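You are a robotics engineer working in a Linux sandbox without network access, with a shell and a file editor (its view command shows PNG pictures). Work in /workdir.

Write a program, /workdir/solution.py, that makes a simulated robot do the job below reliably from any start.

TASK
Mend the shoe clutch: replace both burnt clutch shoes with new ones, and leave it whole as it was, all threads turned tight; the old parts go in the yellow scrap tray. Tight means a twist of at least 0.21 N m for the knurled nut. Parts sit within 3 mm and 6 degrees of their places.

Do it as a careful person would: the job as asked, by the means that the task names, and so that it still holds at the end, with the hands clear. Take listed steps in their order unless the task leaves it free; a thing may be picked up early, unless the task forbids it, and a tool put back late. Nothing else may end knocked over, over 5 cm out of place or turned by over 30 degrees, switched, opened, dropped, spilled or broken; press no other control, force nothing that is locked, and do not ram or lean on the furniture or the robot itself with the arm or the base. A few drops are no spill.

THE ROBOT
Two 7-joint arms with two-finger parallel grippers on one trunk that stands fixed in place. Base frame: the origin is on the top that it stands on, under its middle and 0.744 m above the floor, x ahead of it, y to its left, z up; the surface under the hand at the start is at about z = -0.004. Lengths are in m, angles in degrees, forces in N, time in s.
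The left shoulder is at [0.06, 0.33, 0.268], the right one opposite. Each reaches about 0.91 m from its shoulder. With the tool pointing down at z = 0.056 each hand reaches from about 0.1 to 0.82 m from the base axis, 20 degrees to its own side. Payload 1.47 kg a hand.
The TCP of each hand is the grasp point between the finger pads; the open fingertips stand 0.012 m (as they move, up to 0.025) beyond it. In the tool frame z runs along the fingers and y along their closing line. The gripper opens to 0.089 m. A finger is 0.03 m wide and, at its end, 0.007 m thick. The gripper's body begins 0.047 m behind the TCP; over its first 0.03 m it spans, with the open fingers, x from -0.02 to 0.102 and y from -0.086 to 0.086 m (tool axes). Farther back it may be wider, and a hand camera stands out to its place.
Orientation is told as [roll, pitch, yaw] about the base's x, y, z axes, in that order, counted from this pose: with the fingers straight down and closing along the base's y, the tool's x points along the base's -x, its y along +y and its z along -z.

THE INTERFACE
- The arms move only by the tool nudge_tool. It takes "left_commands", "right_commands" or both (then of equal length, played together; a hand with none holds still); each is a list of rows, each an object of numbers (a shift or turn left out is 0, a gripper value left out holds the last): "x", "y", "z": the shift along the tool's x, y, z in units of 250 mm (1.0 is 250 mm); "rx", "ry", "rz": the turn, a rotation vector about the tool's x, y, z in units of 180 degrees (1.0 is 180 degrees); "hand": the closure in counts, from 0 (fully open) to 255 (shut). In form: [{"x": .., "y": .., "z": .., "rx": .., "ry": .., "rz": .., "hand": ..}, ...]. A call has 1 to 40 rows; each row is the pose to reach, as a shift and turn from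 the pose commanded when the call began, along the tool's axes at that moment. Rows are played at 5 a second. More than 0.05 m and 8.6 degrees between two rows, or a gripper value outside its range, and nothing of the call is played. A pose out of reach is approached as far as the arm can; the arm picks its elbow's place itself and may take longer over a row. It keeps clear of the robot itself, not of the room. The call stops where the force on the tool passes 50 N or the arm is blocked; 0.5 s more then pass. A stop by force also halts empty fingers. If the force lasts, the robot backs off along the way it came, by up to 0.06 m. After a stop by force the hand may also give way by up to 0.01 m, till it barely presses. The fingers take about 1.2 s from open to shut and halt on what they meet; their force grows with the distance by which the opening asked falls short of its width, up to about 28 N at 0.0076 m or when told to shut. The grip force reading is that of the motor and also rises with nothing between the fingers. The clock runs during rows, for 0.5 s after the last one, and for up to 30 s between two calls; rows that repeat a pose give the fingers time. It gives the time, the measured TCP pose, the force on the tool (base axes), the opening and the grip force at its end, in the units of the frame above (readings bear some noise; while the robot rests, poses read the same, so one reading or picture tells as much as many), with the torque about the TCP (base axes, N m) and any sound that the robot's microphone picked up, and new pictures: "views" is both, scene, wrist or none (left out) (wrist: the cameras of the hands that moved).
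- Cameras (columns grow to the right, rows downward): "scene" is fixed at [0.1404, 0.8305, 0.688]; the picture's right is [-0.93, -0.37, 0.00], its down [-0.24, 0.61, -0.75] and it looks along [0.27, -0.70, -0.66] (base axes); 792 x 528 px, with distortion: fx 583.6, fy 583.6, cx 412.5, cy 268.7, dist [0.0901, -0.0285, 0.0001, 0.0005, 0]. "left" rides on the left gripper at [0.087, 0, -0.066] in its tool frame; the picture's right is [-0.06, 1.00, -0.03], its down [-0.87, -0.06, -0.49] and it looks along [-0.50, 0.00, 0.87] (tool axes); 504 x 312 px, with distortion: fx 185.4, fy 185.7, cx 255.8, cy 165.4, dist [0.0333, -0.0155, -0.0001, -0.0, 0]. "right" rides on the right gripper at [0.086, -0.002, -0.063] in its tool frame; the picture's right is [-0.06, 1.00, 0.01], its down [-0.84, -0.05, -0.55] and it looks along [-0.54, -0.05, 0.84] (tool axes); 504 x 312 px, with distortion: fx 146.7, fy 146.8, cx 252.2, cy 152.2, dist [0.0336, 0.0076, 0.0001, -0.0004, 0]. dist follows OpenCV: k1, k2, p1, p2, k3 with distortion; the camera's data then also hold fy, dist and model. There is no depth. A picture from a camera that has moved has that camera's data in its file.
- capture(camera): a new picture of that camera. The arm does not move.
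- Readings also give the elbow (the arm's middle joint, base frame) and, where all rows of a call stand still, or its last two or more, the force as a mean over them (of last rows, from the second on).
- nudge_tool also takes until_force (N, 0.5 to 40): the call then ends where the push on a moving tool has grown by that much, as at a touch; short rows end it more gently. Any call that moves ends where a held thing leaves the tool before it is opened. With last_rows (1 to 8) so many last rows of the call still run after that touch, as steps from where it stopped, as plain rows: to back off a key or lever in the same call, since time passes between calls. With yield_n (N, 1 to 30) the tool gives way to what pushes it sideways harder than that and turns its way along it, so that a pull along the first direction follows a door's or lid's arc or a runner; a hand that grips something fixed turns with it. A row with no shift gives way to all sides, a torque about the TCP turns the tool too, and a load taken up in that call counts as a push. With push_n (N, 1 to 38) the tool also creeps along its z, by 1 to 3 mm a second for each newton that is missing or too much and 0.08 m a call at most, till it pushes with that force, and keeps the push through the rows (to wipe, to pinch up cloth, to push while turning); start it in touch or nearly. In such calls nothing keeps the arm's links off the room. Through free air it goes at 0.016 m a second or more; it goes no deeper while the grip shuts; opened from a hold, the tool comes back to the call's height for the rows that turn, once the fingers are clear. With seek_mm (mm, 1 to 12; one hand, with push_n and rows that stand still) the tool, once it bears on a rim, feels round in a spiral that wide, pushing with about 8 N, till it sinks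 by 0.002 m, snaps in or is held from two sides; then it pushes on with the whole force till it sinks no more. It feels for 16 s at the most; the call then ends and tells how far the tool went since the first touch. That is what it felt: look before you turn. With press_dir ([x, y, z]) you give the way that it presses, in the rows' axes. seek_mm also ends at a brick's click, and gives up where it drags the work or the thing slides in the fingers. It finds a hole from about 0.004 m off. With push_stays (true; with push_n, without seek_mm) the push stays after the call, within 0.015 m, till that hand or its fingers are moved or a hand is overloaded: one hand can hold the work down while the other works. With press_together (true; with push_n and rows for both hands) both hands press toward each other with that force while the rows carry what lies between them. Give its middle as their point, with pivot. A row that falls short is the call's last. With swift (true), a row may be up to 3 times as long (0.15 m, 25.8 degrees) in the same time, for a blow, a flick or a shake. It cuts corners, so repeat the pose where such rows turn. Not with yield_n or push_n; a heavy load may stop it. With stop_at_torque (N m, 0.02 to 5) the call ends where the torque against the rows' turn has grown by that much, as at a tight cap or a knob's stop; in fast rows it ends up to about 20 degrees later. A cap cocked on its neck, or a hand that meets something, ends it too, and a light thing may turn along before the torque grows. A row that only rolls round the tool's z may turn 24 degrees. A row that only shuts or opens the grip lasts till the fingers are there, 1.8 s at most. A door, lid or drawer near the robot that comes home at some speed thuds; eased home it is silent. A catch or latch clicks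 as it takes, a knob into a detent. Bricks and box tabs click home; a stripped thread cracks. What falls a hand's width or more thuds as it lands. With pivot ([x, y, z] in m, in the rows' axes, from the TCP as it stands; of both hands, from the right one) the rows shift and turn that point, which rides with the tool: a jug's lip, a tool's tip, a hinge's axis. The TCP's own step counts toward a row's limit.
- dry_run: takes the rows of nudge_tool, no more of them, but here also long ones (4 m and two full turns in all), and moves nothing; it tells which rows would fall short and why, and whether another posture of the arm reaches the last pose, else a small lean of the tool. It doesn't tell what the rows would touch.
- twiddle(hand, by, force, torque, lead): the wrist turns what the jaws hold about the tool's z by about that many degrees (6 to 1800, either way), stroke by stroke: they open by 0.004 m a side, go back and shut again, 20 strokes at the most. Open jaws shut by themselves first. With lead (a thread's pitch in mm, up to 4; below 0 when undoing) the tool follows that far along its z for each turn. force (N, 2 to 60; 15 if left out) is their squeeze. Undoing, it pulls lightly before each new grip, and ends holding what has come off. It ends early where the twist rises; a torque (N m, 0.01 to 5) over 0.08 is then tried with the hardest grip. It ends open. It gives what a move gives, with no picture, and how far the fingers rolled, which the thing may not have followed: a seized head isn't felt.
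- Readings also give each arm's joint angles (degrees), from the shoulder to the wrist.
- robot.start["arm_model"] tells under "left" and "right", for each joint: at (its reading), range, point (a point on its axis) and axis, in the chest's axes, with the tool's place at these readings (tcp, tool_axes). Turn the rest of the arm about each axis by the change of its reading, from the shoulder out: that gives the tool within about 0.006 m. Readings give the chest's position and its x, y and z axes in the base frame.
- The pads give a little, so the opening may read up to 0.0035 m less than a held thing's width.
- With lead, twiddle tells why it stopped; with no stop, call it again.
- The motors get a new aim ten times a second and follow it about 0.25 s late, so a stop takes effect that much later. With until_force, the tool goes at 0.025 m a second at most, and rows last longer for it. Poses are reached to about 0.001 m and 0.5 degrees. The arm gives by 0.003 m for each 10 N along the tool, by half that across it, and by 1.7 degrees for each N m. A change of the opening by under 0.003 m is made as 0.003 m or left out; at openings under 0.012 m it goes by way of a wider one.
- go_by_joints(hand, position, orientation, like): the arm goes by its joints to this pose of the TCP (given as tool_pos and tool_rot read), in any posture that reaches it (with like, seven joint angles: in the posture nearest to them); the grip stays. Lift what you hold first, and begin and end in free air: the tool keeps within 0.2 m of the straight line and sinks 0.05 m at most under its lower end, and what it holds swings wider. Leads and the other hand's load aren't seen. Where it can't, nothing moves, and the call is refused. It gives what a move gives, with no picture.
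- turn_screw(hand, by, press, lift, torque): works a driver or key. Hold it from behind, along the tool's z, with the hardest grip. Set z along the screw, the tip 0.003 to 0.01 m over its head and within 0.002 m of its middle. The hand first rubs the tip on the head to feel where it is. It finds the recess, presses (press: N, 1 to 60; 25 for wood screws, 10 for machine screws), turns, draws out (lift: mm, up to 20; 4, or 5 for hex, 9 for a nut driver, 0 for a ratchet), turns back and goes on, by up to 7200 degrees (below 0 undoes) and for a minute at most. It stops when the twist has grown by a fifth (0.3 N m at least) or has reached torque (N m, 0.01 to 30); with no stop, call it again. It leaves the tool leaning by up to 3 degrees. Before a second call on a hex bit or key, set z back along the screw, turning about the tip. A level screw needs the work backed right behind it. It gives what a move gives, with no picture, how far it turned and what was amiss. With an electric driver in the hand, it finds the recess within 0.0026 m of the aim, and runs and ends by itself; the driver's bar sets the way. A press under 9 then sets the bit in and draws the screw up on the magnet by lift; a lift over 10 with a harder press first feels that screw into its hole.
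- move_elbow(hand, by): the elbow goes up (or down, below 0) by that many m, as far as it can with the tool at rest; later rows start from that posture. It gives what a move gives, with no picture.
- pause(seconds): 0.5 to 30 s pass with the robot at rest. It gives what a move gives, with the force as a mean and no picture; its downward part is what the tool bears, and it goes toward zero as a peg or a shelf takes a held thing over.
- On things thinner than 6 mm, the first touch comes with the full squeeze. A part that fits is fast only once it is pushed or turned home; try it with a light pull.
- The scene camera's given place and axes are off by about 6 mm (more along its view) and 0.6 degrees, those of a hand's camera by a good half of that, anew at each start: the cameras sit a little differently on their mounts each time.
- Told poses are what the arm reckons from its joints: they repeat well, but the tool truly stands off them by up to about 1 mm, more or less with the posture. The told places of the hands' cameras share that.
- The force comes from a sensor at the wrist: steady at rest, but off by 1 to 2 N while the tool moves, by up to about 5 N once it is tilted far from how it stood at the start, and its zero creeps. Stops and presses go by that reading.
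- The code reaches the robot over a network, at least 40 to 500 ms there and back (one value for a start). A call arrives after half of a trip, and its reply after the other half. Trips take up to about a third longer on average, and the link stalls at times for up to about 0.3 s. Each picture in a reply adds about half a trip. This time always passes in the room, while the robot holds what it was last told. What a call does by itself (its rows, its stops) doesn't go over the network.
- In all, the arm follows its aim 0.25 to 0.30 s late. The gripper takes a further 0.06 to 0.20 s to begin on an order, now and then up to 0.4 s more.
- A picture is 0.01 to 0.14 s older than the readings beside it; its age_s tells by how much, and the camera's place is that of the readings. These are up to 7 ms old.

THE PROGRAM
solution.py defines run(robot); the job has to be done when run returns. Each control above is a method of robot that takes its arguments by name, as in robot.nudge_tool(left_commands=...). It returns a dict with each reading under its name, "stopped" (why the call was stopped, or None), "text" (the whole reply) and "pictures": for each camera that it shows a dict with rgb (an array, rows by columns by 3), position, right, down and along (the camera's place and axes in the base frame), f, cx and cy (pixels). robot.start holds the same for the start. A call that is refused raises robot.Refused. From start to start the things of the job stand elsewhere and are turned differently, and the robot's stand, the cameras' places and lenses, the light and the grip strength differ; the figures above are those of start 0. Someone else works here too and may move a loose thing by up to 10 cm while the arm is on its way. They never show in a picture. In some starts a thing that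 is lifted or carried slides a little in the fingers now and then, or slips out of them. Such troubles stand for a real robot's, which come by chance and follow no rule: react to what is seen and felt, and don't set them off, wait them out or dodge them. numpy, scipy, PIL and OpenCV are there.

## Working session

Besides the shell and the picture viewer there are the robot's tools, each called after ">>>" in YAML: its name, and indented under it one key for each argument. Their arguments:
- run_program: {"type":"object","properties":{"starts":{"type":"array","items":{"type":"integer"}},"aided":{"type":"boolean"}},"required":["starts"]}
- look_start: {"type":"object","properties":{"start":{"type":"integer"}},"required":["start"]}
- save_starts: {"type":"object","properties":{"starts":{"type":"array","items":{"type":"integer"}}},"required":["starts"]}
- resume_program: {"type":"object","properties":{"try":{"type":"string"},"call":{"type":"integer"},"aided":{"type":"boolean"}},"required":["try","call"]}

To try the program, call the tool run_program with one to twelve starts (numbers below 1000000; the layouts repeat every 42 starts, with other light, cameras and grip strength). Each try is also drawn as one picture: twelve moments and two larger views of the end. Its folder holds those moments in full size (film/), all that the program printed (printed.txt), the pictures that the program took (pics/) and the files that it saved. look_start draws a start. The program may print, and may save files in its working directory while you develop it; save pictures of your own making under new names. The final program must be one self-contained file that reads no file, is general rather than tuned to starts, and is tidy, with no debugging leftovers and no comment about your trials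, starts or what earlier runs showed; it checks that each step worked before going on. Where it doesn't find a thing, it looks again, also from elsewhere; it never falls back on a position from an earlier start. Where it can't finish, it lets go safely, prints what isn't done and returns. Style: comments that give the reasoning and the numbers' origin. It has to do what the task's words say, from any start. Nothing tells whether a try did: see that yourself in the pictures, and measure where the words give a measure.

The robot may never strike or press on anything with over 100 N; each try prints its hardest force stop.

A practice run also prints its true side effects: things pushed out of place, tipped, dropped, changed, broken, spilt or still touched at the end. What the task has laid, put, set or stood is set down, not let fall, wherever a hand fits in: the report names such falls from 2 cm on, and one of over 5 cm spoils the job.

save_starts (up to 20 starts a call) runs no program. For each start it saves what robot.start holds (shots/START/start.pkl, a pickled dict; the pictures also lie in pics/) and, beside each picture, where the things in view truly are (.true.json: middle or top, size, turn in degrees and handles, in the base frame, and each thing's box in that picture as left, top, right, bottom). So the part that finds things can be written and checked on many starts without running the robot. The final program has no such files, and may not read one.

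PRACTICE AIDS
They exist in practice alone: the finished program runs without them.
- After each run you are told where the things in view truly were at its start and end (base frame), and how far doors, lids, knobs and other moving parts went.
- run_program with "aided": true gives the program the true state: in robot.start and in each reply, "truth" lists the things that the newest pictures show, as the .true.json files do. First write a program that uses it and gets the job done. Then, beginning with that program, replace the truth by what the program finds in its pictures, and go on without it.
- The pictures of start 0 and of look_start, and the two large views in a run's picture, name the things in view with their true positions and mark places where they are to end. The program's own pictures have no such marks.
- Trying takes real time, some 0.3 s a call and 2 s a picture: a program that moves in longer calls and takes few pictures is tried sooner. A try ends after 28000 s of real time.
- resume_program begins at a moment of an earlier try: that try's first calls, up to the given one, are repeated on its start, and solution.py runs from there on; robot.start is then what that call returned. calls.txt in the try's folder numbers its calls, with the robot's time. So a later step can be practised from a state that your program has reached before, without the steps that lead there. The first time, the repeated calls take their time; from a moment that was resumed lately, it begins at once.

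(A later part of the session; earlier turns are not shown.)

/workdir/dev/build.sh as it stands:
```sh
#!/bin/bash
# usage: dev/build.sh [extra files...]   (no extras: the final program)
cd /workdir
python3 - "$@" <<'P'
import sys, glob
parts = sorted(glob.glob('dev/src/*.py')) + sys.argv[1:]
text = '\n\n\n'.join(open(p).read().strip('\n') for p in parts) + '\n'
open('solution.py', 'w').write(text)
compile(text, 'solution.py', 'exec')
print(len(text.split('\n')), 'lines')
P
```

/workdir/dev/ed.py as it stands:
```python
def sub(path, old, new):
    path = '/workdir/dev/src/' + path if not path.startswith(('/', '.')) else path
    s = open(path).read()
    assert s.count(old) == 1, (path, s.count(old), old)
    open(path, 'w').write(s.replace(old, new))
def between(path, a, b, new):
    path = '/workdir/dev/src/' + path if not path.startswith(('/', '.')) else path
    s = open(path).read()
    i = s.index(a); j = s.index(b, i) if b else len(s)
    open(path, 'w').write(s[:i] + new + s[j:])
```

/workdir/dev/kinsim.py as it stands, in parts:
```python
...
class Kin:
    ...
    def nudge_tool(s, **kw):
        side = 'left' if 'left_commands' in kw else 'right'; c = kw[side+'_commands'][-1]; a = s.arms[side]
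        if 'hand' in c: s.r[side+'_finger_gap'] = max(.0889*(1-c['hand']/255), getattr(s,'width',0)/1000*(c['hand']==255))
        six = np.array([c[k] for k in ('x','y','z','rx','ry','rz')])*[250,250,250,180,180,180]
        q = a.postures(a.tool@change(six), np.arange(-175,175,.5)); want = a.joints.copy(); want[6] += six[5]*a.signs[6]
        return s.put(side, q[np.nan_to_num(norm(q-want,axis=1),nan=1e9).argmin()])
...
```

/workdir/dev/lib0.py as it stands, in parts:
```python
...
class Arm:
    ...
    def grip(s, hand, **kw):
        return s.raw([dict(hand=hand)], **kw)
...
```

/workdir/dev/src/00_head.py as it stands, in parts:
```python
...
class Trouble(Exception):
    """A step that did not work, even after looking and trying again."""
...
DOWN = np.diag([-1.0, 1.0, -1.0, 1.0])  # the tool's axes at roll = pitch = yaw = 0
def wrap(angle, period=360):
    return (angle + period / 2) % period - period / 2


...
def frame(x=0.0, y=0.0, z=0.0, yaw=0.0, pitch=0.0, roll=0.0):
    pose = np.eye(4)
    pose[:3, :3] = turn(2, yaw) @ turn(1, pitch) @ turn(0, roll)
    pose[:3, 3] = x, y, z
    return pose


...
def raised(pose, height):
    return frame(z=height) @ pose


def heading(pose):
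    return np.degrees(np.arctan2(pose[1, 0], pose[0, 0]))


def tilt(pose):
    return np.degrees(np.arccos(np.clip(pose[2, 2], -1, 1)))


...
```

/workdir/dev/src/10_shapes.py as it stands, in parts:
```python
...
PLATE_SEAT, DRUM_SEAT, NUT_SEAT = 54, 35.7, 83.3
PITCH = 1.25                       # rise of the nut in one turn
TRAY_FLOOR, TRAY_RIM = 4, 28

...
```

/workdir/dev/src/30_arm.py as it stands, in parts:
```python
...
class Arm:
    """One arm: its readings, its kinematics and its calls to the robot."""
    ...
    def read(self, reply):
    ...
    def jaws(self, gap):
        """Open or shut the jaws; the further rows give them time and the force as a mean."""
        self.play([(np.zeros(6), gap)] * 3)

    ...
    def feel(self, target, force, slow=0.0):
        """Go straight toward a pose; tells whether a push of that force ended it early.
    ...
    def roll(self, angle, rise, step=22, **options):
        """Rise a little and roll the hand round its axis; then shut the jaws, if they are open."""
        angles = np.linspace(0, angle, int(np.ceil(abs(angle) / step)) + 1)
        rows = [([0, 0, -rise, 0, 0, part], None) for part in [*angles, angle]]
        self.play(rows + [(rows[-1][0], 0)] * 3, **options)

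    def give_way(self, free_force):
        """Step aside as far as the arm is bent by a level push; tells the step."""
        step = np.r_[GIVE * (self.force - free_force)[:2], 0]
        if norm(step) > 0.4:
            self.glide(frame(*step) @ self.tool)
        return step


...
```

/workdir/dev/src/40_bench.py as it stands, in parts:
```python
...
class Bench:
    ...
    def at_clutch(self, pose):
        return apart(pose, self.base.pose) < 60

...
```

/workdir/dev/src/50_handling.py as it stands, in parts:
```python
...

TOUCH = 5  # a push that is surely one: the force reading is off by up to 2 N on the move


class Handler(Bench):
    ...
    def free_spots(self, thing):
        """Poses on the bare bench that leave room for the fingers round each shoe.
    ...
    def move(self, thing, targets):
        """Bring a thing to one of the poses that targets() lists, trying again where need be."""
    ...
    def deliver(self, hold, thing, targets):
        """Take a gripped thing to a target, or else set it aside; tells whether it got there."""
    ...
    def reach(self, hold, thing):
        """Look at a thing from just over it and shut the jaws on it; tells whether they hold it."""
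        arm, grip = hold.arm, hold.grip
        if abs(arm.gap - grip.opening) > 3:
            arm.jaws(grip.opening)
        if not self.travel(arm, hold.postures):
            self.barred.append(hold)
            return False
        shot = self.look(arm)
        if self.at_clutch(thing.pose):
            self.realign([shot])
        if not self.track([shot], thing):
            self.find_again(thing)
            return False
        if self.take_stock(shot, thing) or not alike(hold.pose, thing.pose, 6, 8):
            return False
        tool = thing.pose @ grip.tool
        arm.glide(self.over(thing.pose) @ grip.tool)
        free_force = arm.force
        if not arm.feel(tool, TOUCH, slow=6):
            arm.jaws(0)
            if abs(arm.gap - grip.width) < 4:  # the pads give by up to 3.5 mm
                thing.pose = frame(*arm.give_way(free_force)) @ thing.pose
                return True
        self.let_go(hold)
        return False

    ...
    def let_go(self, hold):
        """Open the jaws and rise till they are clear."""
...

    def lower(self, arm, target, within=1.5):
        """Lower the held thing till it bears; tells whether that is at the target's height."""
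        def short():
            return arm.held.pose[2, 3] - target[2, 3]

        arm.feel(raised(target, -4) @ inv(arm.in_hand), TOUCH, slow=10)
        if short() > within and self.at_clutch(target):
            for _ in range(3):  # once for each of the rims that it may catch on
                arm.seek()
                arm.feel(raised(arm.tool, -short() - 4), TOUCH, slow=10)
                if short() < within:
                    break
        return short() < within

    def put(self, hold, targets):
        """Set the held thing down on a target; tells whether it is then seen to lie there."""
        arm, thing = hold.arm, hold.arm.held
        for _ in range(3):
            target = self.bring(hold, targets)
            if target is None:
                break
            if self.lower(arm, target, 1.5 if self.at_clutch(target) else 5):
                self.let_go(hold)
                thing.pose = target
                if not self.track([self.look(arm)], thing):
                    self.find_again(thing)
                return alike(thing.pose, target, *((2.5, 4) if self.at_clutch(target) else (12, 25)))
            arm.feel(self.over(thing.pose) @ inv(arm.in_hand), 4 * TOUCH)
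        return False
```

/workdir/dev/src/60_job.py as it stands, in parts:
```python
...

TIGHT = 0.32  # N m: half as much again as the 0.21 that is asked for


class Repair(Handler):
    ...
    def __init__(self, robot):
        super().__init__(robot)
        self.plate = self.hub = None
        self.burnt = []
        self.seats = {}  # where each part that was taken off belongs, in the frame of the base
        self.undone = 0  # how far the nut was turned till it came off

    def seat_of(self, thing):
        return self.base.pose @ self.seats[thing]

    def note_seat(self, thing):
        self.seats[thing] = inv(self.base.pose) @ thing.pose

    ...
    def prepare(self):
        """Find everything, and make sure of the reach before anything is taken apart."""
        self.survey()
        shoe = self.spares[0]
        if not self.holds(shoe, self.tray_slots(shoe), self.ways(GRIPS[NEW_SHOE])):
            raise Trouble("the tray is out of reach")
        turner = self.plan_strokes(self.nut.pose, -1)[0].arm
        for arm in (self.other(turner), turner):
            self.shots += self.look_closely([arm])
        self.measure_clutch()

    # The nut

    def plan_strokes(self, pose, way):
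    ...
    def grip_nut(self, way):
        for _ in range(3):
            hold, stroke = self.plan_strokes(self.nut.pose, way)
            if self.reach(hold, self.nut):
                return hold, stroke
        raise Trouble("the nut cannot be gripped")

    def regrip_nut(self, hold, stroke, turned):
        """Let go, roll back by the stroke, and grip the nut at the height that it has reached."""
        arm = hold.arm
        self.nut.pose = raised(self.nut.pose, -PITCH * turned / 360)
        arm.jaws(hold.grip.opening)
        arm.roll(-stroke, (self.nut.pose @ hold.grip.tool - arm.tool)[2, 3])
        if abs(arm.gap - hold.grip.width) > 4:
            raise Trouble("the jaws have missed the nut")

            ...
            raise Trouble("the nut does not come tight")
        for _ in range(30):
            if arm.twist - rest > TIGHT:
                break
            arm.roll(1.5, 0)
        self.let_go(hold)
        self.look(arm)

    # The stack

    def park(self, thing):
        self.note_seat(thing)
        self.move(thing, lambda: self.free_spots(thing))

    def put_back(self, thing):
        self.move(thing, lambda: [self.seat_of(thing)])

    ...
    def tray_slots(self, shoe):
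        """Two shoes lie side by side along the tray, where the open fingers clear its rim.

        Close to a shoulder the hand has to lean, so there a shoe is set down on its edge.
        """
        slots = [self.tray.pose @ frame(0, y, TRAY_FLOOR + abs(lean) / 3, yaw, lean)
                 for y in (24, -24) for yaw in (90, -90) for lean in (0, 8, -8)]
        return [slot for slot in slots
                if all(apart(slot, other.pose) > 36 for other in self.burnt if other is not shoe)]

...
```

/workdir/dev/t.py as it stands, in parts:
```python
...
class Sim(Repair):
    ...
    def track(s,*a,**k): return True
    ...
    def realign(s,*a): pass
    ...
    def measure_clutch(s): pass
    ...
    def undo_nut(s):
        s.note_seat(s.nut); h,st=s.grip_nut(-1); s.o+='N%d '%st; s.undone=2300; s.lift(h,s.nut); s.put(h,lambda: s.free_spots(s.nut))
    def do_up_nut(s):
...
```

View /workdir/runs/022_start1/film.png

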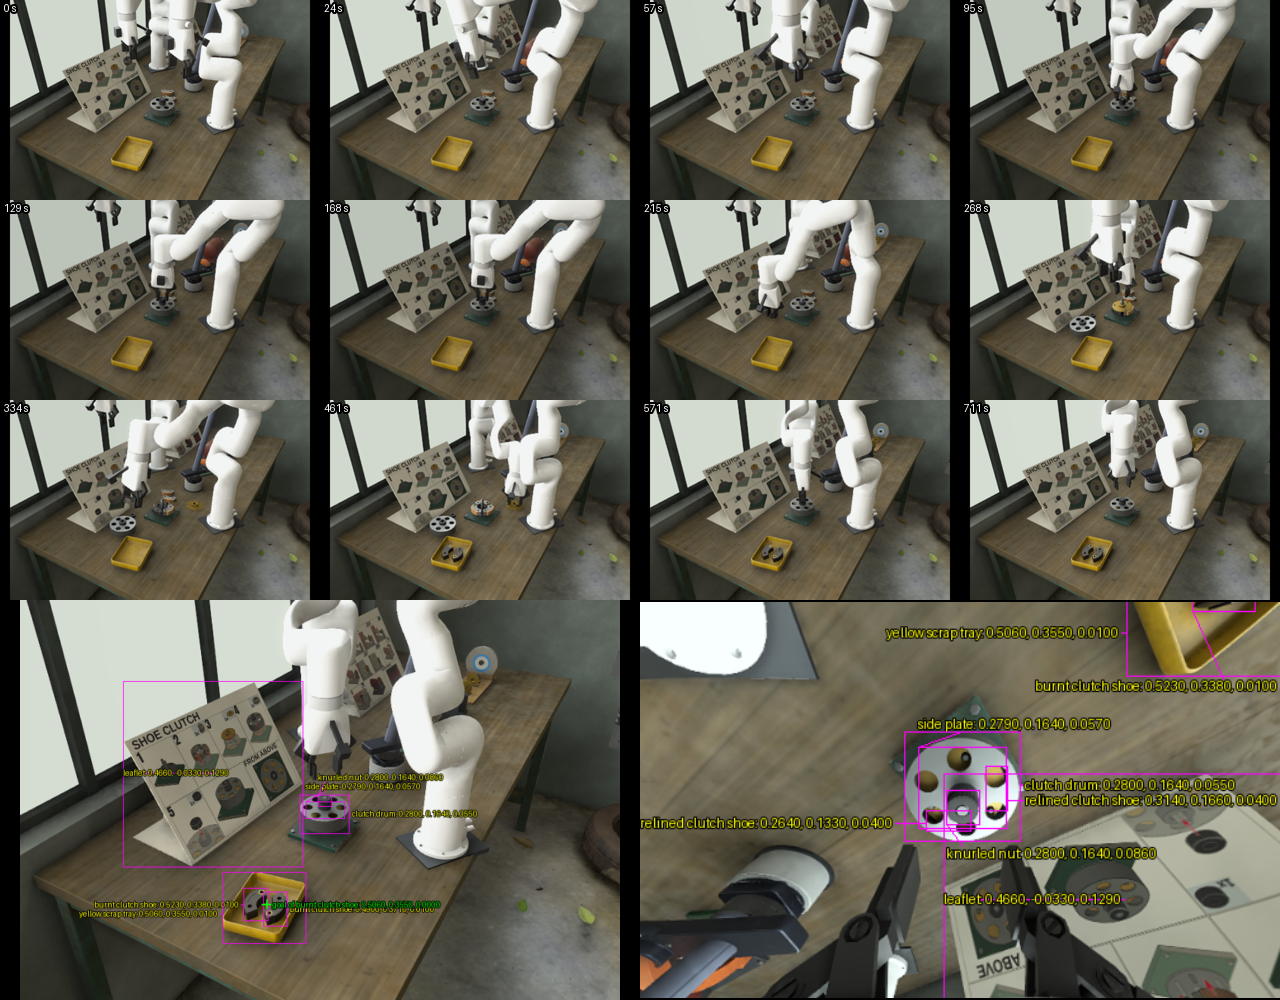

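```bash
cd /workdir && awk -F'[][]' '$2>=234' runs/022_start1/notes.txt | cut -c1-190 | sed 's/  */ /g' | grep -v " 42 {}"; awk -F'[][]' '$2>=36 && $2<48' runs/022_start1/notes.txt | cut -c1-190 | sed 's/  */ /g'; python3 - <<'E'
import pickle
L=pickle.load(open('/workdir/runs/022_start1/log.pkl','rb'))
print(L[273][2]['text'][:1500]); print(L[279][2]['text'][:1200])
E
```

```text
[234] t=546.5 play right 2 [-0.27 -0.61 -0.26 -0. 0.1 -0.06] None {} -> z 135.70 gap 41.60 F [-0.3 -0.4 0.4] T 0.01 j7 -88.80 
[235] t=548.9 play right 8 [-0.46 0.68 21.51 0. 0. -0.16] None {'until_force': 5} -> z 113.50 gap 41.60 F [-0.3 -0.4 0.3] T 0.01 j7 -88.70 
[236] t=550.7 play right 3 [0. 0. 0. 0. 0. 0.] 0 {} -> z 113.80 gap 29.70 F [-0.3 -0.4 0.5] T -0.01 j7 -89.10 
[236] t=550.7 reached True nut right cost 13.49 [278.8 163.73 87.27]
[237] t=555.0 play right 13 [ 0. 0. 1.61 0. 0. 175. ] 0 {'stop_at_torque': 0.1} -> z 113.20 gap 29.70 F [-2.5 -0.5 3. ] T 0.02 j7 76.60 
[239] t=561.2 play right 13 [ 0. 0. -1.29 0. 0. -175. ] 0 {} -> z 113.80 gap 29.00 F [-0.6 0. 0.3] T 0.02 j7 -89.80 
[240] t=564.6 play right 13 [ 0. 0. 1.61 0. 0. 175. ] 0 {'stop_at_torque': 0.1} -> z 112.90 gap 29.00 F [-2.9 -0.4 2.7] T -0.02 j7 76.60 
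[242] t=570.8 play right 13 [ 0. 0. -0.68 0. 0. -175. ] 0 {} -> z 113.10 gap 29.70 F [-1. -2.3 0.6] T -0.01 j7 -89.00 
[243] t=575.4 play right 13 [ 0. 0. 1.61 0. 0. 175. ] 0 {'stop_at_torque': 0.1} -> z 112.40 gap 29.70 F [-3.1 -1.6 2.7] T 0.04 j7 77.00 
[245] t=582.0 play right 13 [ 0. 0. -0.07 0. 0. -175. ] 0 {} -> z 111.60 gap 30.10 F [-0.7 -1.7 0.6] T -0.01 j7 -88.20 
[246] t=586.6 play right 13 [ 0. 0. 1.61 0. 0. 175. ] 0 {'stop_at_torque': 0.1} -> z 110.90 gap 30.10 F [-2.9 -1.2 2.4] T 0.04 j7 77.30 
[248] t=592.8 play right 13 [ 0. 0. -2.06 0. 0. -175. ] 0 {} -> z 111.80 gap 30.10 F [-0.6 -0.6 0.6] T 0.01 j7 -89.20 
[249] t=597.4 play right 13 [ 0. 0. 1.61 0. 0. 175. ] 0 {'stop_at_torque': 0.1} -> z 111.20 gap 30.10 F [-2.7 0.2 2.8] T 0.02 j7 76.90 
[251] t=603.6 play right 13 [ 0. 0. -0.65 0. 0. -175. ] 0 {} -> z 110.90 gap 29.70 F [-0.7 -1.4 0.8] T -0.00 j7 -88.40 
[252] t=607.8 play right 13 [ 0. 0. 1.61 0. 0. 175. ] 0 {'stop_at_torque': 0.1} -> z 110.30 gap 29.70 F [-3.2 -0.6 2.7] T 0.02 j7 77.00 
[254] t=613.9 play right 13 [ 0. 0. -1.15 0. 0. -175. ] 0 {} -> z 110.50 gap 29.00 F [-0.4 -1.1 0.2] T 0.00 j7 -89.10 
[255] t=618.2 play right 13 [ 0. 0. 1.61 0. 0. 175. ] 0 {'stop_at_torque': 0.1} -> z 109.90 gap 29.00 F [-2.9 -0.7 2.7] T 0.03 j7 76.80 
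[257] t=624.3 play right 13 [ 0. 0. -0.94 0. 0. -175. ] 0 {} -> z 109.40 gap 29.70 F [ 0.2 -1. 0.4] T 0.02 j7 -89.20 
[258] t=627.7 play right 13 [ 0. 0. 1.61 0. 0. 175. ] 0 {'stop_at_torque': 0.1} -> z 108.90 gap 29.70 F [-2.4 -0.7 3.1] T 0.03 j7 76.70 
[260] t=633.9 play right 13 [ 0. 0. -1.33 0. 0. -175. ] 0 {} -> z 109.50 gap 30.10 F [-1.1 -0.4 0.5] T 0.00 j7 -88.90 
[261] t=638.5 play right 13 [ 0. 0. 1.61 0. 0. 175. ] 0 {'stop_at_torque': 0.1} -> z 108.80 gap 30.10 F [-2.6 0.4 3. ] T -0.02 j7 77.10 
[263] t=644.5 play right 13 [ 0. 0. -0.92 0. 0. -175. ] 0 {} -> z 109.00 gap 30.10 F [-1. -1.9 0.4] T 0.00 j7 -89.10 
[264] t=649.1 play right 13 [ 0. 0. 1.61 0. 0. 175. ] 0 {'stop_at_torque': 0.1} -> z 108.60 gap 30.10 F [-3.1 -0.6 2.6] T -0.01 j7 76.00 
[266] t=655.3 play right 13 [ 0. 0. -0.82 0. 0. -175. ] 0 {} -> z 108.00 gap 29.70 F [ 0.2 -1.1 0.3] T 0.01 j7 -88.40 
[267] t=663.1 play right 35 [ 0. 0. 1.61 0. 0. 175. ] 0 {'stop_at_torque': 0.1} -> z 107.30 gap 29.70 F [-2.9 -1. 3. ] T 0.03 j7 76.50 
[269] t=669.5 play right 13 [ 0. 0. -0.21 0. 0. -175. ] 0 {} -> z 106.80 gap 29.00 F [-0.9 -1.8 0.5] T 0.01 j7 -88.70 
[270] t=679.4 play right 35 [ 0. 0. 1.61 0. 0. 175. ] 0 {'stop_at_torque': 0.1} -> z 105.90 gap 29.00 F [-3. 0. 3.1] T 0.02 j7 77.30 
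[272] t=686.4 play right 13 [ 0. 0. -1. 0. 0. -175.] 0 {} -> z 106.20 gap 29.70 F [-0.5 -0.4 0.2] T 0.00 j7 -87.60 
[273] t=690.1 nudge_tool stopped in row 14 (right hand): the torque grew by the amount asked; the commanded pose is now the measured one
[273] t=690.1 play right 35 [ 0. 0. 1.61 0. 0. 175. ] 0 {'stop_at_torque': 0.1} -> z 106.00 gap 29.00 F [-0.3 -0.1 0.2] T -0.20 j7 -28.70 STOP
[274] t=692.2 play right 6 [0. 0. 0. 0. 0. 1.5] 0 {} -> z 106.00 gap 29.00 F [ 0.4 -0.3 0.1] T 0.14 j7 -27.90 
[275] t=694.2 play right 6 [0. 0. 0. 0. 0. 1.5] 0 {} -> z 106.00 gap 29.70 F [ 0. -0.5 0.2] T 0.31 j7 -26.50 
[276] t=696.2 play right 6 [0. 0. 0. 0. 0. 1.5] 0 {} -> z 105.90 gap 29.70 F [-0.1 -0.1 0.1] T 0.26 j7 -25.00 
[277] t=698.3 play right 6 [0. 0. 0. 0. 0. 1.5] 0 {} -> z 105.90 gap 29.70 F [-0.1 -0.3 0.3] T 0.25 j7 -23.80 
[278] t=700.3 play right 6 [0. 0. 0. 0. 0. 1.5] 0 {} -> z 105.90 gap 29.70 F [ 0. -0.6 0.6] T 0.36 j7 -22.10 
[280] t=704.1 play right 6 [ 0. 0.05 -29.26 0. 0. 0. ] None {'until_force': 10} -> z 135.50 gap 41.60 F [-0.3 -0.8 -0.2] T 0.01 j7 -21.40 
[282] t=706.0 play left 3 [0. 0. 0. 0. 0. 0.] 96.40 {} -> z 399.60 gap 86.40 F [-0.4 -0.4 -0.1] T 0.01 j7 1.50 
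[283] t=707.8 play right 3 [0. 0. 0. 0. 0. 0.] 51.60 {} -> z 135.10 gap 51.40 F [-0.2 -0.4 -0.2] T 0.01 j7 -21.40 
[284] t=710.4 play right 9 [ -0. 0.07 -41.14 0. 0. 0. ] None {'until_force': 10} -> z 176.40 gap 51.40 F [-0.4 -0.5 -0.1] T -0.00 j7 -21.20 
[284] t=710.4 cpu 38 s
[36] t=79.2 play left 3 [0. 0. 0. 0. 0. 0.] 0 {} -> z 107.10 gap 29.70 F [ 1.8 -1.6 0.2] T -0.01 j7 -89.80 
[36] t=79.2 reached True nut left cost 8.53 [278.8 163.16 79.41]
[37] t=82.6 play left 13 [ 0. 0. -2.61 0. 0. -175. ] 0 {} -> z 108.10 gap 29.00 F [ 6.3 3.3 -2.8] T -0.02 j7 66.40 
[38] t=84.9 play left 3 [0. 0. 0. 0. 0. 0.] 42 {} -> z 108.10 gap 41.60 F [ 0. -0.1 0.1] T -0.00 j7 66.40 
[39] t=89.3 play left 13 [ 0. 0. 1.16 0. 0. 175. ] 0 {} -> z 107.90 gap 29.70 F [ 2. -1.1 0.2] T -0.03 j7 -88.70 
[40] t=92.7 play left 13 [ 0. 0. -2.61 0. 0. -175. ] 0 {} -> z 108.60 gap 29.70 F [ 8.6 2.2 -5.5] T -0.02 j7 66.40 
[41] t=94.7 play left 3 [0. 0. 0. 0. 0. 0.] 42 {} -> z 108.60 gap 41.60 F [0.1 0. 0. ] T -0.01 j7 66.40 
[42] t=99.1 play left 13 [ 0. 0. 1.06 0. 0. 175. ] 0 {} -> z 109.60 gap 30.10 F [ 2.2 -1.4 0.3] T -0.03 j7 -88.50 
[43] t=102.5 play left 13 [ 0. 0. -2.61 0. 0. -175. ] 0 {} -> z 110.60 gap 29.70 F [ 8.7 2. -5.4] T -0.02 j7 66.20 
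[44] t=104.8 play left 3 [0. 0. 0. 0. 0. 0.] 42 {} -> z 110.60 gap 42.00 F [ 0. -0.1 0.2] T -0.00 j7 66.20 
[45] t=109.0 play left 13 [ 0. 0. 2.45 0. 0. 175. ] 0 {} -> z 110.10 gap 30.10 F [-0.1 -0.5 0.2] T -0.02 j7 -88.80 
[46] t=112.4 play left 13 [ 0. 0. -2.61 0. 0. -175. ] 0 {} -> z 110.90 gap 30.10 F [ 7.5 2.6 -6.2] T -0.01 j7 66.60 
[47] t=114.7 play left 3 [0. 0. 0. 0. 0. 0.] 42 {} -> z 110.80 gap 42.00 F [ 0. -0.1 -0.1] T -0.00 j7 66.60 
time_s: 690.1
left_tool_pos: [-0.0228, 0.6394, 0.3996]
left_tool_rot: [-0.1, 0.1, -75.0]
left_wrist_force: [-0.4, -0.4, -0.3]
left_torque: [0.06, -0.06, 0.01]
left_finger_gap: 0.0864
left_grasp_force: 0.2
left_joint angles: [-101.1, -28.6, -2.6, 115.5, -1.4, 93.0, 1.5]
left_elbow: [0.0759, 0.2371, 0.55]
right_tool_pos: [0.2789, 0.1637, 0.106]
right_tool_rot: [0.1, 0.1, -85.9]
right_wrist_force: [-0.3, -0.1, 0.2]
right_torque: [0.03, -0.05, -0.2]
right_finger_gap: 0.029
right_grasp_force: 27.4
right_joint angles: [68.0, 21.4, -2.1, 110.1, 1.0, 48.4, -28.7]
right_elbow: [0.12, -0.1859, 0.522]
right joints allow a turn about the tool's z of: [240.0, -180.0]
chest position: [-0.0, 0.0001, 0.268]
chest axes: [[1.0, 0.0, 0.0], [0.0, 1.0, 0.0], [0.0, 0.0, 1.0]]
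stopped in row 14 (right hand): the torque grew by the amount asked; the commanded pose is now the measured one
time_s: 702.1
left_tool_pos: [-0.0228, 0.6393, 0.3996]
left_tool_rot: [-0.1, 0.1, -75.0]
left_wrist_force: [-0.4, -0.4, -0.1]
left_mean force: [-0.37, -0.36, -0.14]
left_torque: [0.07, -0.07, 0.01]
left_finger_gap: 0.0864
left_grasp_force: 0.1
left_joint angles: [-101.1, -28.6, -2.6, 115.5, -1.4, 93.0, 1.5]
left_elbow: [0.0759, 0.2371, 0.55]
right_tool_pos: [0.2789, 0.1641, 0.1059]
right_tool_rot: [0.1, 0.0, -93.2]
right_wrist_force: [-0.2, -0.6, 0.2]
right_mean force: [-0.18, -0.55, 0.14]
right_torque: [0.09, -0.03, 0.01]
right_finger_gap: 0.0416
right_grasp_force: 0.0
right_joint angles: [69.0, 21.5, -3.1, 109.9, 1.3, 48.6, -21.6]
right_elbow: [0.119, -0.1849, 0.5209]
right joints allow a turn about the tool's z of: [230.0, -190.0]
chest position: [-0.0, 0.0001, 0.268]
chest axes: [[1.0, 0.0, 0.0], [0.0, 1.0, 0.0], [0.0, 0.0, 1.0]]
```

```bash
cd /workdir && cat > dev/x1.py <<'E'
def run(robot):
    arm = Arm(robot, 'right'); out = []
    def step(a, n=3):
        r = robot.nudge_tool(right_commands=[dict(rz=a / 180, hand=255)] * n); arm.read(r)
        t = [t for t in r.get('truth') or [] if 'nut' in t['name'] and 'yaw' in t]
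        odd = [l for l in r['text'].split('\n') if not l.startswith(('left', 'right', 'chest', 'time_s', 'truth', 'taken'))]
        out.append('%5.1f yaw %.1f T %.2f F %s gap %.1f nut %s z %s %s' % (a, heading(arm.tool @ DOWN), arm.twist, arm.force, arm.gap, t and t[0]['yaw'], t and t[0]['foot_top_z'], ' '.join(odd)[:150]))
    robot.capture(camera='right')
    for _ in range(16): step(4)
    for _ in range(50): step(2)
    for _ in range(45): step(-2)
    open('notes.txt', 'w').write('\n'.join(out))
E
dev/build.sh dev/x1.py; grep -n "" runs/022_start1/calls.txt | sed -n 270,276p | cut -c1-150
```

```text
1795 lines
270:270 679.4 s nudge_tool
271:271 682.0 s nudge_tool
272:272 686.4 s nudge_tool
273:273 690.1 s nudge_tool
274:274 692.2 s nudge_tool
275:275 694.2 s nudge_tool
276:276 696.2 s nudge_tool
```

>>> resume_program:
  try: "022_start1"
  call: 272
  aided: true

```text
start 1: the program ran to its end; ended at 845 s after 112 calls; force stops 0; side effects: sc nut is still touched; picture: runs/023_start1/film.png
truly, at the start (base frame, m): side plate middle [0.279, 0.164, 0.057], turned -146.0 degrees; clutch drum middle [0.28, 0.164, 0.055], turned -146.0 degrees; relined clutch shoe middle [0.188, 0.063, 0.006], turned 48.0 degrees; relined clutch shoe middle [0.165, -0.001, 0.006], turned 54.0 degrees; relined clutch shoe middle [0.26, 0.193, 0.04], turned 124.0 degrees; knurled nut middle [0.28, 0.164, 0.086], turned -146.0 degrees; yellow scrap tray top [0.506, 0.355, 0.0], turned -135.0 degrees; leaflet middle [0.466, -0.033, 0.129], turned -150.0 degrees; yellow scrap tray middle [0.506, 0.355, 0.01], turned -135.0 degrees
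truly, at the end (base frame, m): side plate middle [0.279, 0.164, 0.057], turned -146.0 degrees; clutch drum middle [0.28, 0.164, 0.055], turned -147.0 degrees; relined clutch shoe middle [0.314, 0.166, 0.04], turned 4.0 degrees; relined clutch shoe middle [0.264, 0.133, 0.04], turned -116.0 degrees; knurled nut middle [0.28, 0.164, 0.086], turned 28.0 degrees; burnt clutch shoe middle [0.49, 0.371, 0.01], turned 136.0 degrees; burnt clutch shoe middle [0.523, 0.338, 0.01], turned -47.0 degrees; yellow scrap tray top [0.506, 0.355, 0.0], turned -135.0 degrees; leaflet middle [0.466, -0.033, 0.129], turned -150.0 degrees; yellow scrap tray middle [0.506, 0.355, 0.01], turned -135.0 degrees
```

```bash
cd /workdir && cut -c1-130 runs/023_start1/notes.txt | sed 's/F \[[^]]*\]//; s/  */ /g; s/z \[0.079, 0.092\]//' | paste - - - | column -t -s$'\t'
```

```text
bash: column: command not found
```

```bash
cd /workdir && cut -c1-130 runs/023_start1/notes.txt | sed 's/F \[[^]]*\]//; s/gap [0-9.]*//; s/  */ /g; s/z \[0.079, 0.092\]//' | paste - - - -
```

```text
 4.0 yaw -27.9 T 0.03 nut 27.0  	 4.0 yaw -31.6 T 0.02 nut 24.0  	 4.0 yaw -35.7 T -0.00 nut 19.0  	 4.0 yaw -39.6 T 0.01 nut 16.0  
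 4.0 yaw -43.8 T 0.02 nut 11.0  	 4.0 yaw -47.9 T 0.00 nut 7.0  	 4.0 yaw -51.8 T 0.01 nut 3.0  	 4.0 yaw -55.6 T 0.02 nut -1.0  
 4.0 yaw -59.9 T 0.00 nut -5.0  	 4.0 yaw -63.7 T 0.02 nut -9.0  	 4.0 yaw -67.7 T 0.01 nut -13.0  	 4.0 yaw -71.6 T 0.01 nut -17.0  
 4.0 yaw -75.5 T 0.01 nut -20.0  	 4.0 yaw -79.6 T 0.01 nut -25.0  	 4.0 yaw -83.7 T 0.07 nut -29.0  	 4.0 yaw -87.2 T 0.24 nut -32.0  
 2.0 yaw -89.0 T 0.25 nut -34.0  	 2.0 yaw -91.1 T 0.32 nut -36.0  	 2.0 yaw -92.9 T 0.27 nut -36.0  	 2.0 yaw -95.2 T 0.31 nut -36.0  
 2.0 yaw -97.4 T 0.17 nut -36.0  	 2.0 yaw -99.5 T 0.13 nut -36.0  	 2.0 yaw -101.4 T 0.21 nut -36.0  	 2.0 yaw -103.3 T 0.20 nut -36.0  
 2.0 yaw -105.5 T 0.21 nut -36.0  	 2.0 yaw -107.5 T 0.04 nut -36.0  	 2.0 yaw -109.5 T -0.05 nut -36.0  	 2.0 yaw -111.4 T 0.25 nut -36.0  
 2.0 yaw -113.1 T 0.27 nut -36.0  	 2.0 yaw -115.2 T 0.26 nut -36.0  	 2.0 yaw -116.9 T 0.30 nut -36.0  	 2.0 yaw -119.1 T 0.38 nut -36.0  
 2.0 yaw -121.0 T 0.36 nut -36.0  	 2.0 yaw -123.3 T 0.18 nut -36.0  	 2.0 yaw -125.4 T 0.19 nut -36.0  	 2.0 yaw -127.3 T 0.13 nut -36.0  
 2.0 yaw -129.2 T 0.08 nut -36.0  	 2.0 yaw -131.6 T 0.10 nut -36.0  	 2.0 yaw -133.7 T 0.15 nut -36.0  	 2.0 yaw -135.9 T 0.15 nut -36.0  
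 2.0 yaw -137.3 T 0.17 nut -36.0  	 2.0 yaw -139.0 T 0.25 nut -36.0  	 2.0 yaw -141.1 T 0.26 nut -36.0  	 2.0 yaw -143.1 T 0.28 nut -36.0  
 2.0 yaw -145.1 T 0.31 nut -37.0  	 2.0 yaw -147.2 T 0.29 nut -37.0  	 2.0 yaw -149.3 T 0.32 nut -37.0  	 2.0 yaw -151.1 T 0.16 nut -37.0  
 2.0 yaw -153.5 T 0.25 nut -37.0  	 2.0 yaw -155.3 T 0.22 nut -37.0  	 2.0 yaw -157.3 T 0.21 nut -37.0  	 2.0 yaw -159.3 T 0.17 nut -37.0  
 2.0 yaw -161.6 T 0.07 nut -37.0  	 2.0 yaw -163.3 T 0.22 nut -37.0  	 2.0 yaw -165.0 T 0.24 nut -37.0  	 2.0 yaw -167.2 T 0.38 nut -37.0  
 2.0 yaw -169.1 T 0.35 nut -37.0  	 2.0 yaw -171.2 T 0.33 nut -37.0  	 2.0 yaw -173.1 T 0.35 nut -37.0  	 2.0 yaw -175.4 T 0.26 nut -37.0  
 2.0 yaw -177.2 T 0.30 nut -37.0  	 2.0 yaw -179.5 T 0.22 nut -37.0  	 2.0 yaw 178.7 T 0.22 nut -37.0  	 2.0 yaw 176.4 T 0.18 nut -37.0  
 2.0 yaw 174.6 T 0.16 nut -37.0  	 2.0 yaw 172.4 T 0.11 nut -37.0  	 -2.0 yaw 173.6 T -0.39 nut -37.0  	 -2.0 yaw 175.8 T -0.30 nut -37.0  
 -2.0 yaw 177.7 T -0.24 nut -37.0  	 -2.0 yaw 180.0 T -0.22 nut -37.0  	 -2.0 yaw -178.3 T -0.18 nut -37.0  	 -2.0 yaw -176.3 T -0.20 nut -37.0  
 -2.0 yaw -174.1 T -0.17 nut -37.0  	 -2.0 yaw -172.2 T -0.09 nut -37.0  	 -2.0 yaw -169.9 T -0.06 nut -37.0  	 -2.0 yaw -168.0 T -0.16 nut -37.0  
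 -2.0 yaw -166.3 T -0.23 nut -37.0  	 -2.0 yaw -164.1 T -0.27 nut -37.0  	 -2.0 yaw -162.5 T -0.27 nut -37.0  	 -2.0 yaw -160.3 T -0.35 nut -35.0  
 -2.0 yaw -158.1 T -0.26 nut -33.0  	 -2.0 yaw -156.0 T 0.02 nut -30.0  	 -2.0 yaw -153.8 T -0.05 nut -28.0  	 -2.0 yaw -151.8 T -0.03 nut -26.0  
 -2.0 yaw -149.8 T 0.02 nut -24.0  	 -2.0 yaw -147.7 T -0.02 nut -22.0  	 -2.0 yaw -145.7 T 0.00 nut -20.0  	 -2.0 yaw -143.7 T 0.01 nut -18.0  
 -2.0 yaw -141.9 T -0.02 nut -16.0  	 -2.0 yaw -139.7 T -0.02 nut -14.0  	 -2.0 yaw -137.9 T -0.03 nut -12.0  	 -2.0 yaw -135.7 T -0.02 nut -10.0  
 -2.0 yaw -133.8 T -0.03 nut -8.0  	 -2.0 yaw -131.8 T -0.03 nut -6.0  	 -2.0 yaw -129.9 T -0.02 nut -4.0  	 -2.0 yaw -127.8 T -0.01 nut -2.0  
 -2.0 yaw -125.8 T -0.01 nut 0.0  	 -2.0 yaw -123.8 T 0.00 nut 2.0  	 -2.0 yaw -121.8 T -0.00 nut 4.0  	 -2.0 yaw -119.7 T -0.01 nut 6.0  
 -2.0 yaw -117.7 T -0.01 nut 8.0  	 -2.0 yaw -115.8 T -0.01 nut 10.0  	 -2.0 yaw -113.8 T -0.01 nut 12.0  	 -2.0 yaw -111.7 T -0.01 nut 14.0  
 -2.0 yaw -109.7 T -0.01 nut 16.0  	 -2.0 yaw -107.7 T -0.01 nut 18.0  	 -2.0 yaw -105.6 T -0.02 nut 20.0  	 -2.0 yaw -103.9 T -0.02 nut 22.0  
 -2.0 yaw -101.7 T -0.02 nut 24.0  	 -2.0 yaw -99.8 T -0.03 nut 26.0  	 -2.0 yaw -97.6 T -0.03 nut 28.0  	
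```

```bash
cd /workdir/dev
cat > e1.py <<'E'
from ed import *
sub('50_handling.py','''            self.realign([shot])
        if not self.track([shot], thing):
''','''            self.realign([shot])
        elif not self.track([shot], thing):
''')
sub('50_handling.py','''    def lower(self, arm, target, within=1.5):
        """Lower the held thing till it bears; tells whether that is at the target's height."""
        def short():
            return arm.held.pose[2, 3] - target[2, 3]

''','''    def lower(self, arm, target):
        """Lower the held thing till it bears; tells whether that is at the target's height.

        A part that stands on a pin or on the shaft's end is at least 4 mm too high.
        """
        def short():
            return arm.held.pose[2, 3] - target[2, 3]

        within = 2.7 if self.at_clutch(target) else 5
''')
sub('50_handling.py','''            if self.lower(arm, target, 1.5 if self.at_clutch(target) else 5):
                self.let_go(hold)
                thing.pose = target
''','''            if self.lower(arm, target):
                self.let_go(hold)
                thing.pose = raised(frame(*target[:3, 3], heading(target)), -ON_EDGE * tilt(target))
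''')
sub('50_handling.py','''TOUCH = 5  # a push that is surely one: the force reading is off by up to 2 N on the move
''','''TOUCH = 5        # a push that is surely one: the force reading is off by up to 2 N on the move
ON_EDGE = 1 / 3  # mm that a shoe's middle rises for each degree that it leans on its edge
''')
sub('60_job.py','TRAY_FLOOR + abs(lean) / 3','TRAY_FLOOR + ON_EDGE * abs(lean)')
sub('60_job.py','''TIGHT = 0.32  # N m: half as much again as the 0.21 that is asked for
''','''TIGHT = 0.21  # N m, as asked
''')
between('60_job.py','    def regrip_nut(self','    # The stack','''    def regrip_nut(self, hold, turned, free_force):
        """Let go, roll back to the stroke's start, and grip the nut at its new height."""
        arm = hold.arm
        over_seat = self.nut.pose[2, 3] - self.seat_of(self.nut)[2, 3]
        self.nut.pose = raised(self.nut.pose, -min(PITCH * turned / 360, over_seat))
        arm.jaws(hold.grip.opening)
        arm.roll(-turned, (self.nut.pose @ hold.grip.tool - arm.tool)[2, 3])
        if abs(arm.gap - hold.grip.width) > 4:
            raise Trouble("the jaws have missed the nut")
        arm.give_way(free_force)

    def undo_nut(self):
        """Turn the nut back under a light pull, which lets off when the thread does."""
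        hold, stroke = self.grip_nut(-1)
        arm, free_force = hold.arm, hold.arm.force
        for _ in range(int(12 * 360 / -stroke)):  # the nut is only 10 pitches high
            arm.roll(stroke, 2 - PITCH * stroke / 360)  # 2 mm make a pull of 6 N
            if free_force[2] - arm.force[2] < 2.5 and not arm.feel(raised(arm.tool, 6), TOUCH):
                break
            self.regrip_nut(hold, stroke, free_force)
        else:
            raise Trouble("the nut does not come off")
        if not self.deliver(hold, self.nut, lambda: self.free_spots(self.nut)):
            self.move(self.nut, lambda: self.free_spots(self.nut))

    def run_nut_down(self, hold, stroke, free_force):
        """Turn the nut on under a light push till it stops; tells whether that is on its seat."""
        arm, left = hold.arm, THREAD / PITCH * 360
        for _ in range(int(2 * left / stroke)):
            before = heading(arm.tool)
            arm.roll(stroke, -1 - PITCH * stroke / 360, step=22 if left > stroke + 270 else 6,
                     stop_at_torque=0.1)
            stopped, turned = arm.stopped, wrap(before - heading(arm.tool) - 90) + 90
            left -= turned
            self.regrip_nut(hold, turned, free_force)
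            if stopped:
                return left < 540  # where the thread catches varies by up to a turn
        raise Trouble("the nut does not catch its thread")

    def do_up_nut(self):
        def thread_start():
            return [self.seat_of(self.nut) @ frame(z=THREAD, yaw=yaw) for yaw in range(0, 360, 30)]

        for _ in range(3):
            self.move(self.nut, thread_start)
            hold, stroke = self.grip_nut(1)
            arm, free_force, free_twist = hold.arm, hold.arm.force, hold.arm.twist
            if self.run_nut_down(hold, stroke, free_force):
                break
            self.let_go(hold)  # it has jammed on the way, so it is taken off and started anew
            self.undo_nut()
        else:
            raise Trouble("the nut jams on its thread")
        # The pads slip at 0.1 to 0.4 N m, by how they meet the knurl, so go on to a good bite.
        twist = 0
        for _ in range(20):
            arm.roll(3, 0)
            twist = max(twist, arm.twist - free_twist)
            if twist > 1.6 * TIGHT:
                break
        self.let_go(hold)
        if twist < TIGHT + 0.03:  # twice the reading's noise
            raise Trouble(f"the nut took only {twist:.2f} N m")
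        print(f"The nut took {twist:.2f} N m.")

''')
sub('60_job.py','''        self.undone = 0  # how far the nut was turned till it came off
''','')
sub('60_job.py','''        self.measure_clutch()

    # The nut''','''        self.measure_clutch()
        self.note_seat(self.nut)

    # The nut''')
sub('10_shapes.py','''PITCH = 1.25                       # rise of the nut in one turn
''','''PITCH, THREAD = 1.25, 7.7          # rise of the nut in one turn, and till it comes off
''')
E
python3 e1.py; cd ..; dev/build.sh dev/rec.py; cd dev; sed -i 's/s.note_seat(s.nut); h,st/h,st/' t.py; (nohup python3 t.py $(seq 0 41) > t_all.txt 2>&1 &)
```

```text
1865 lines
```

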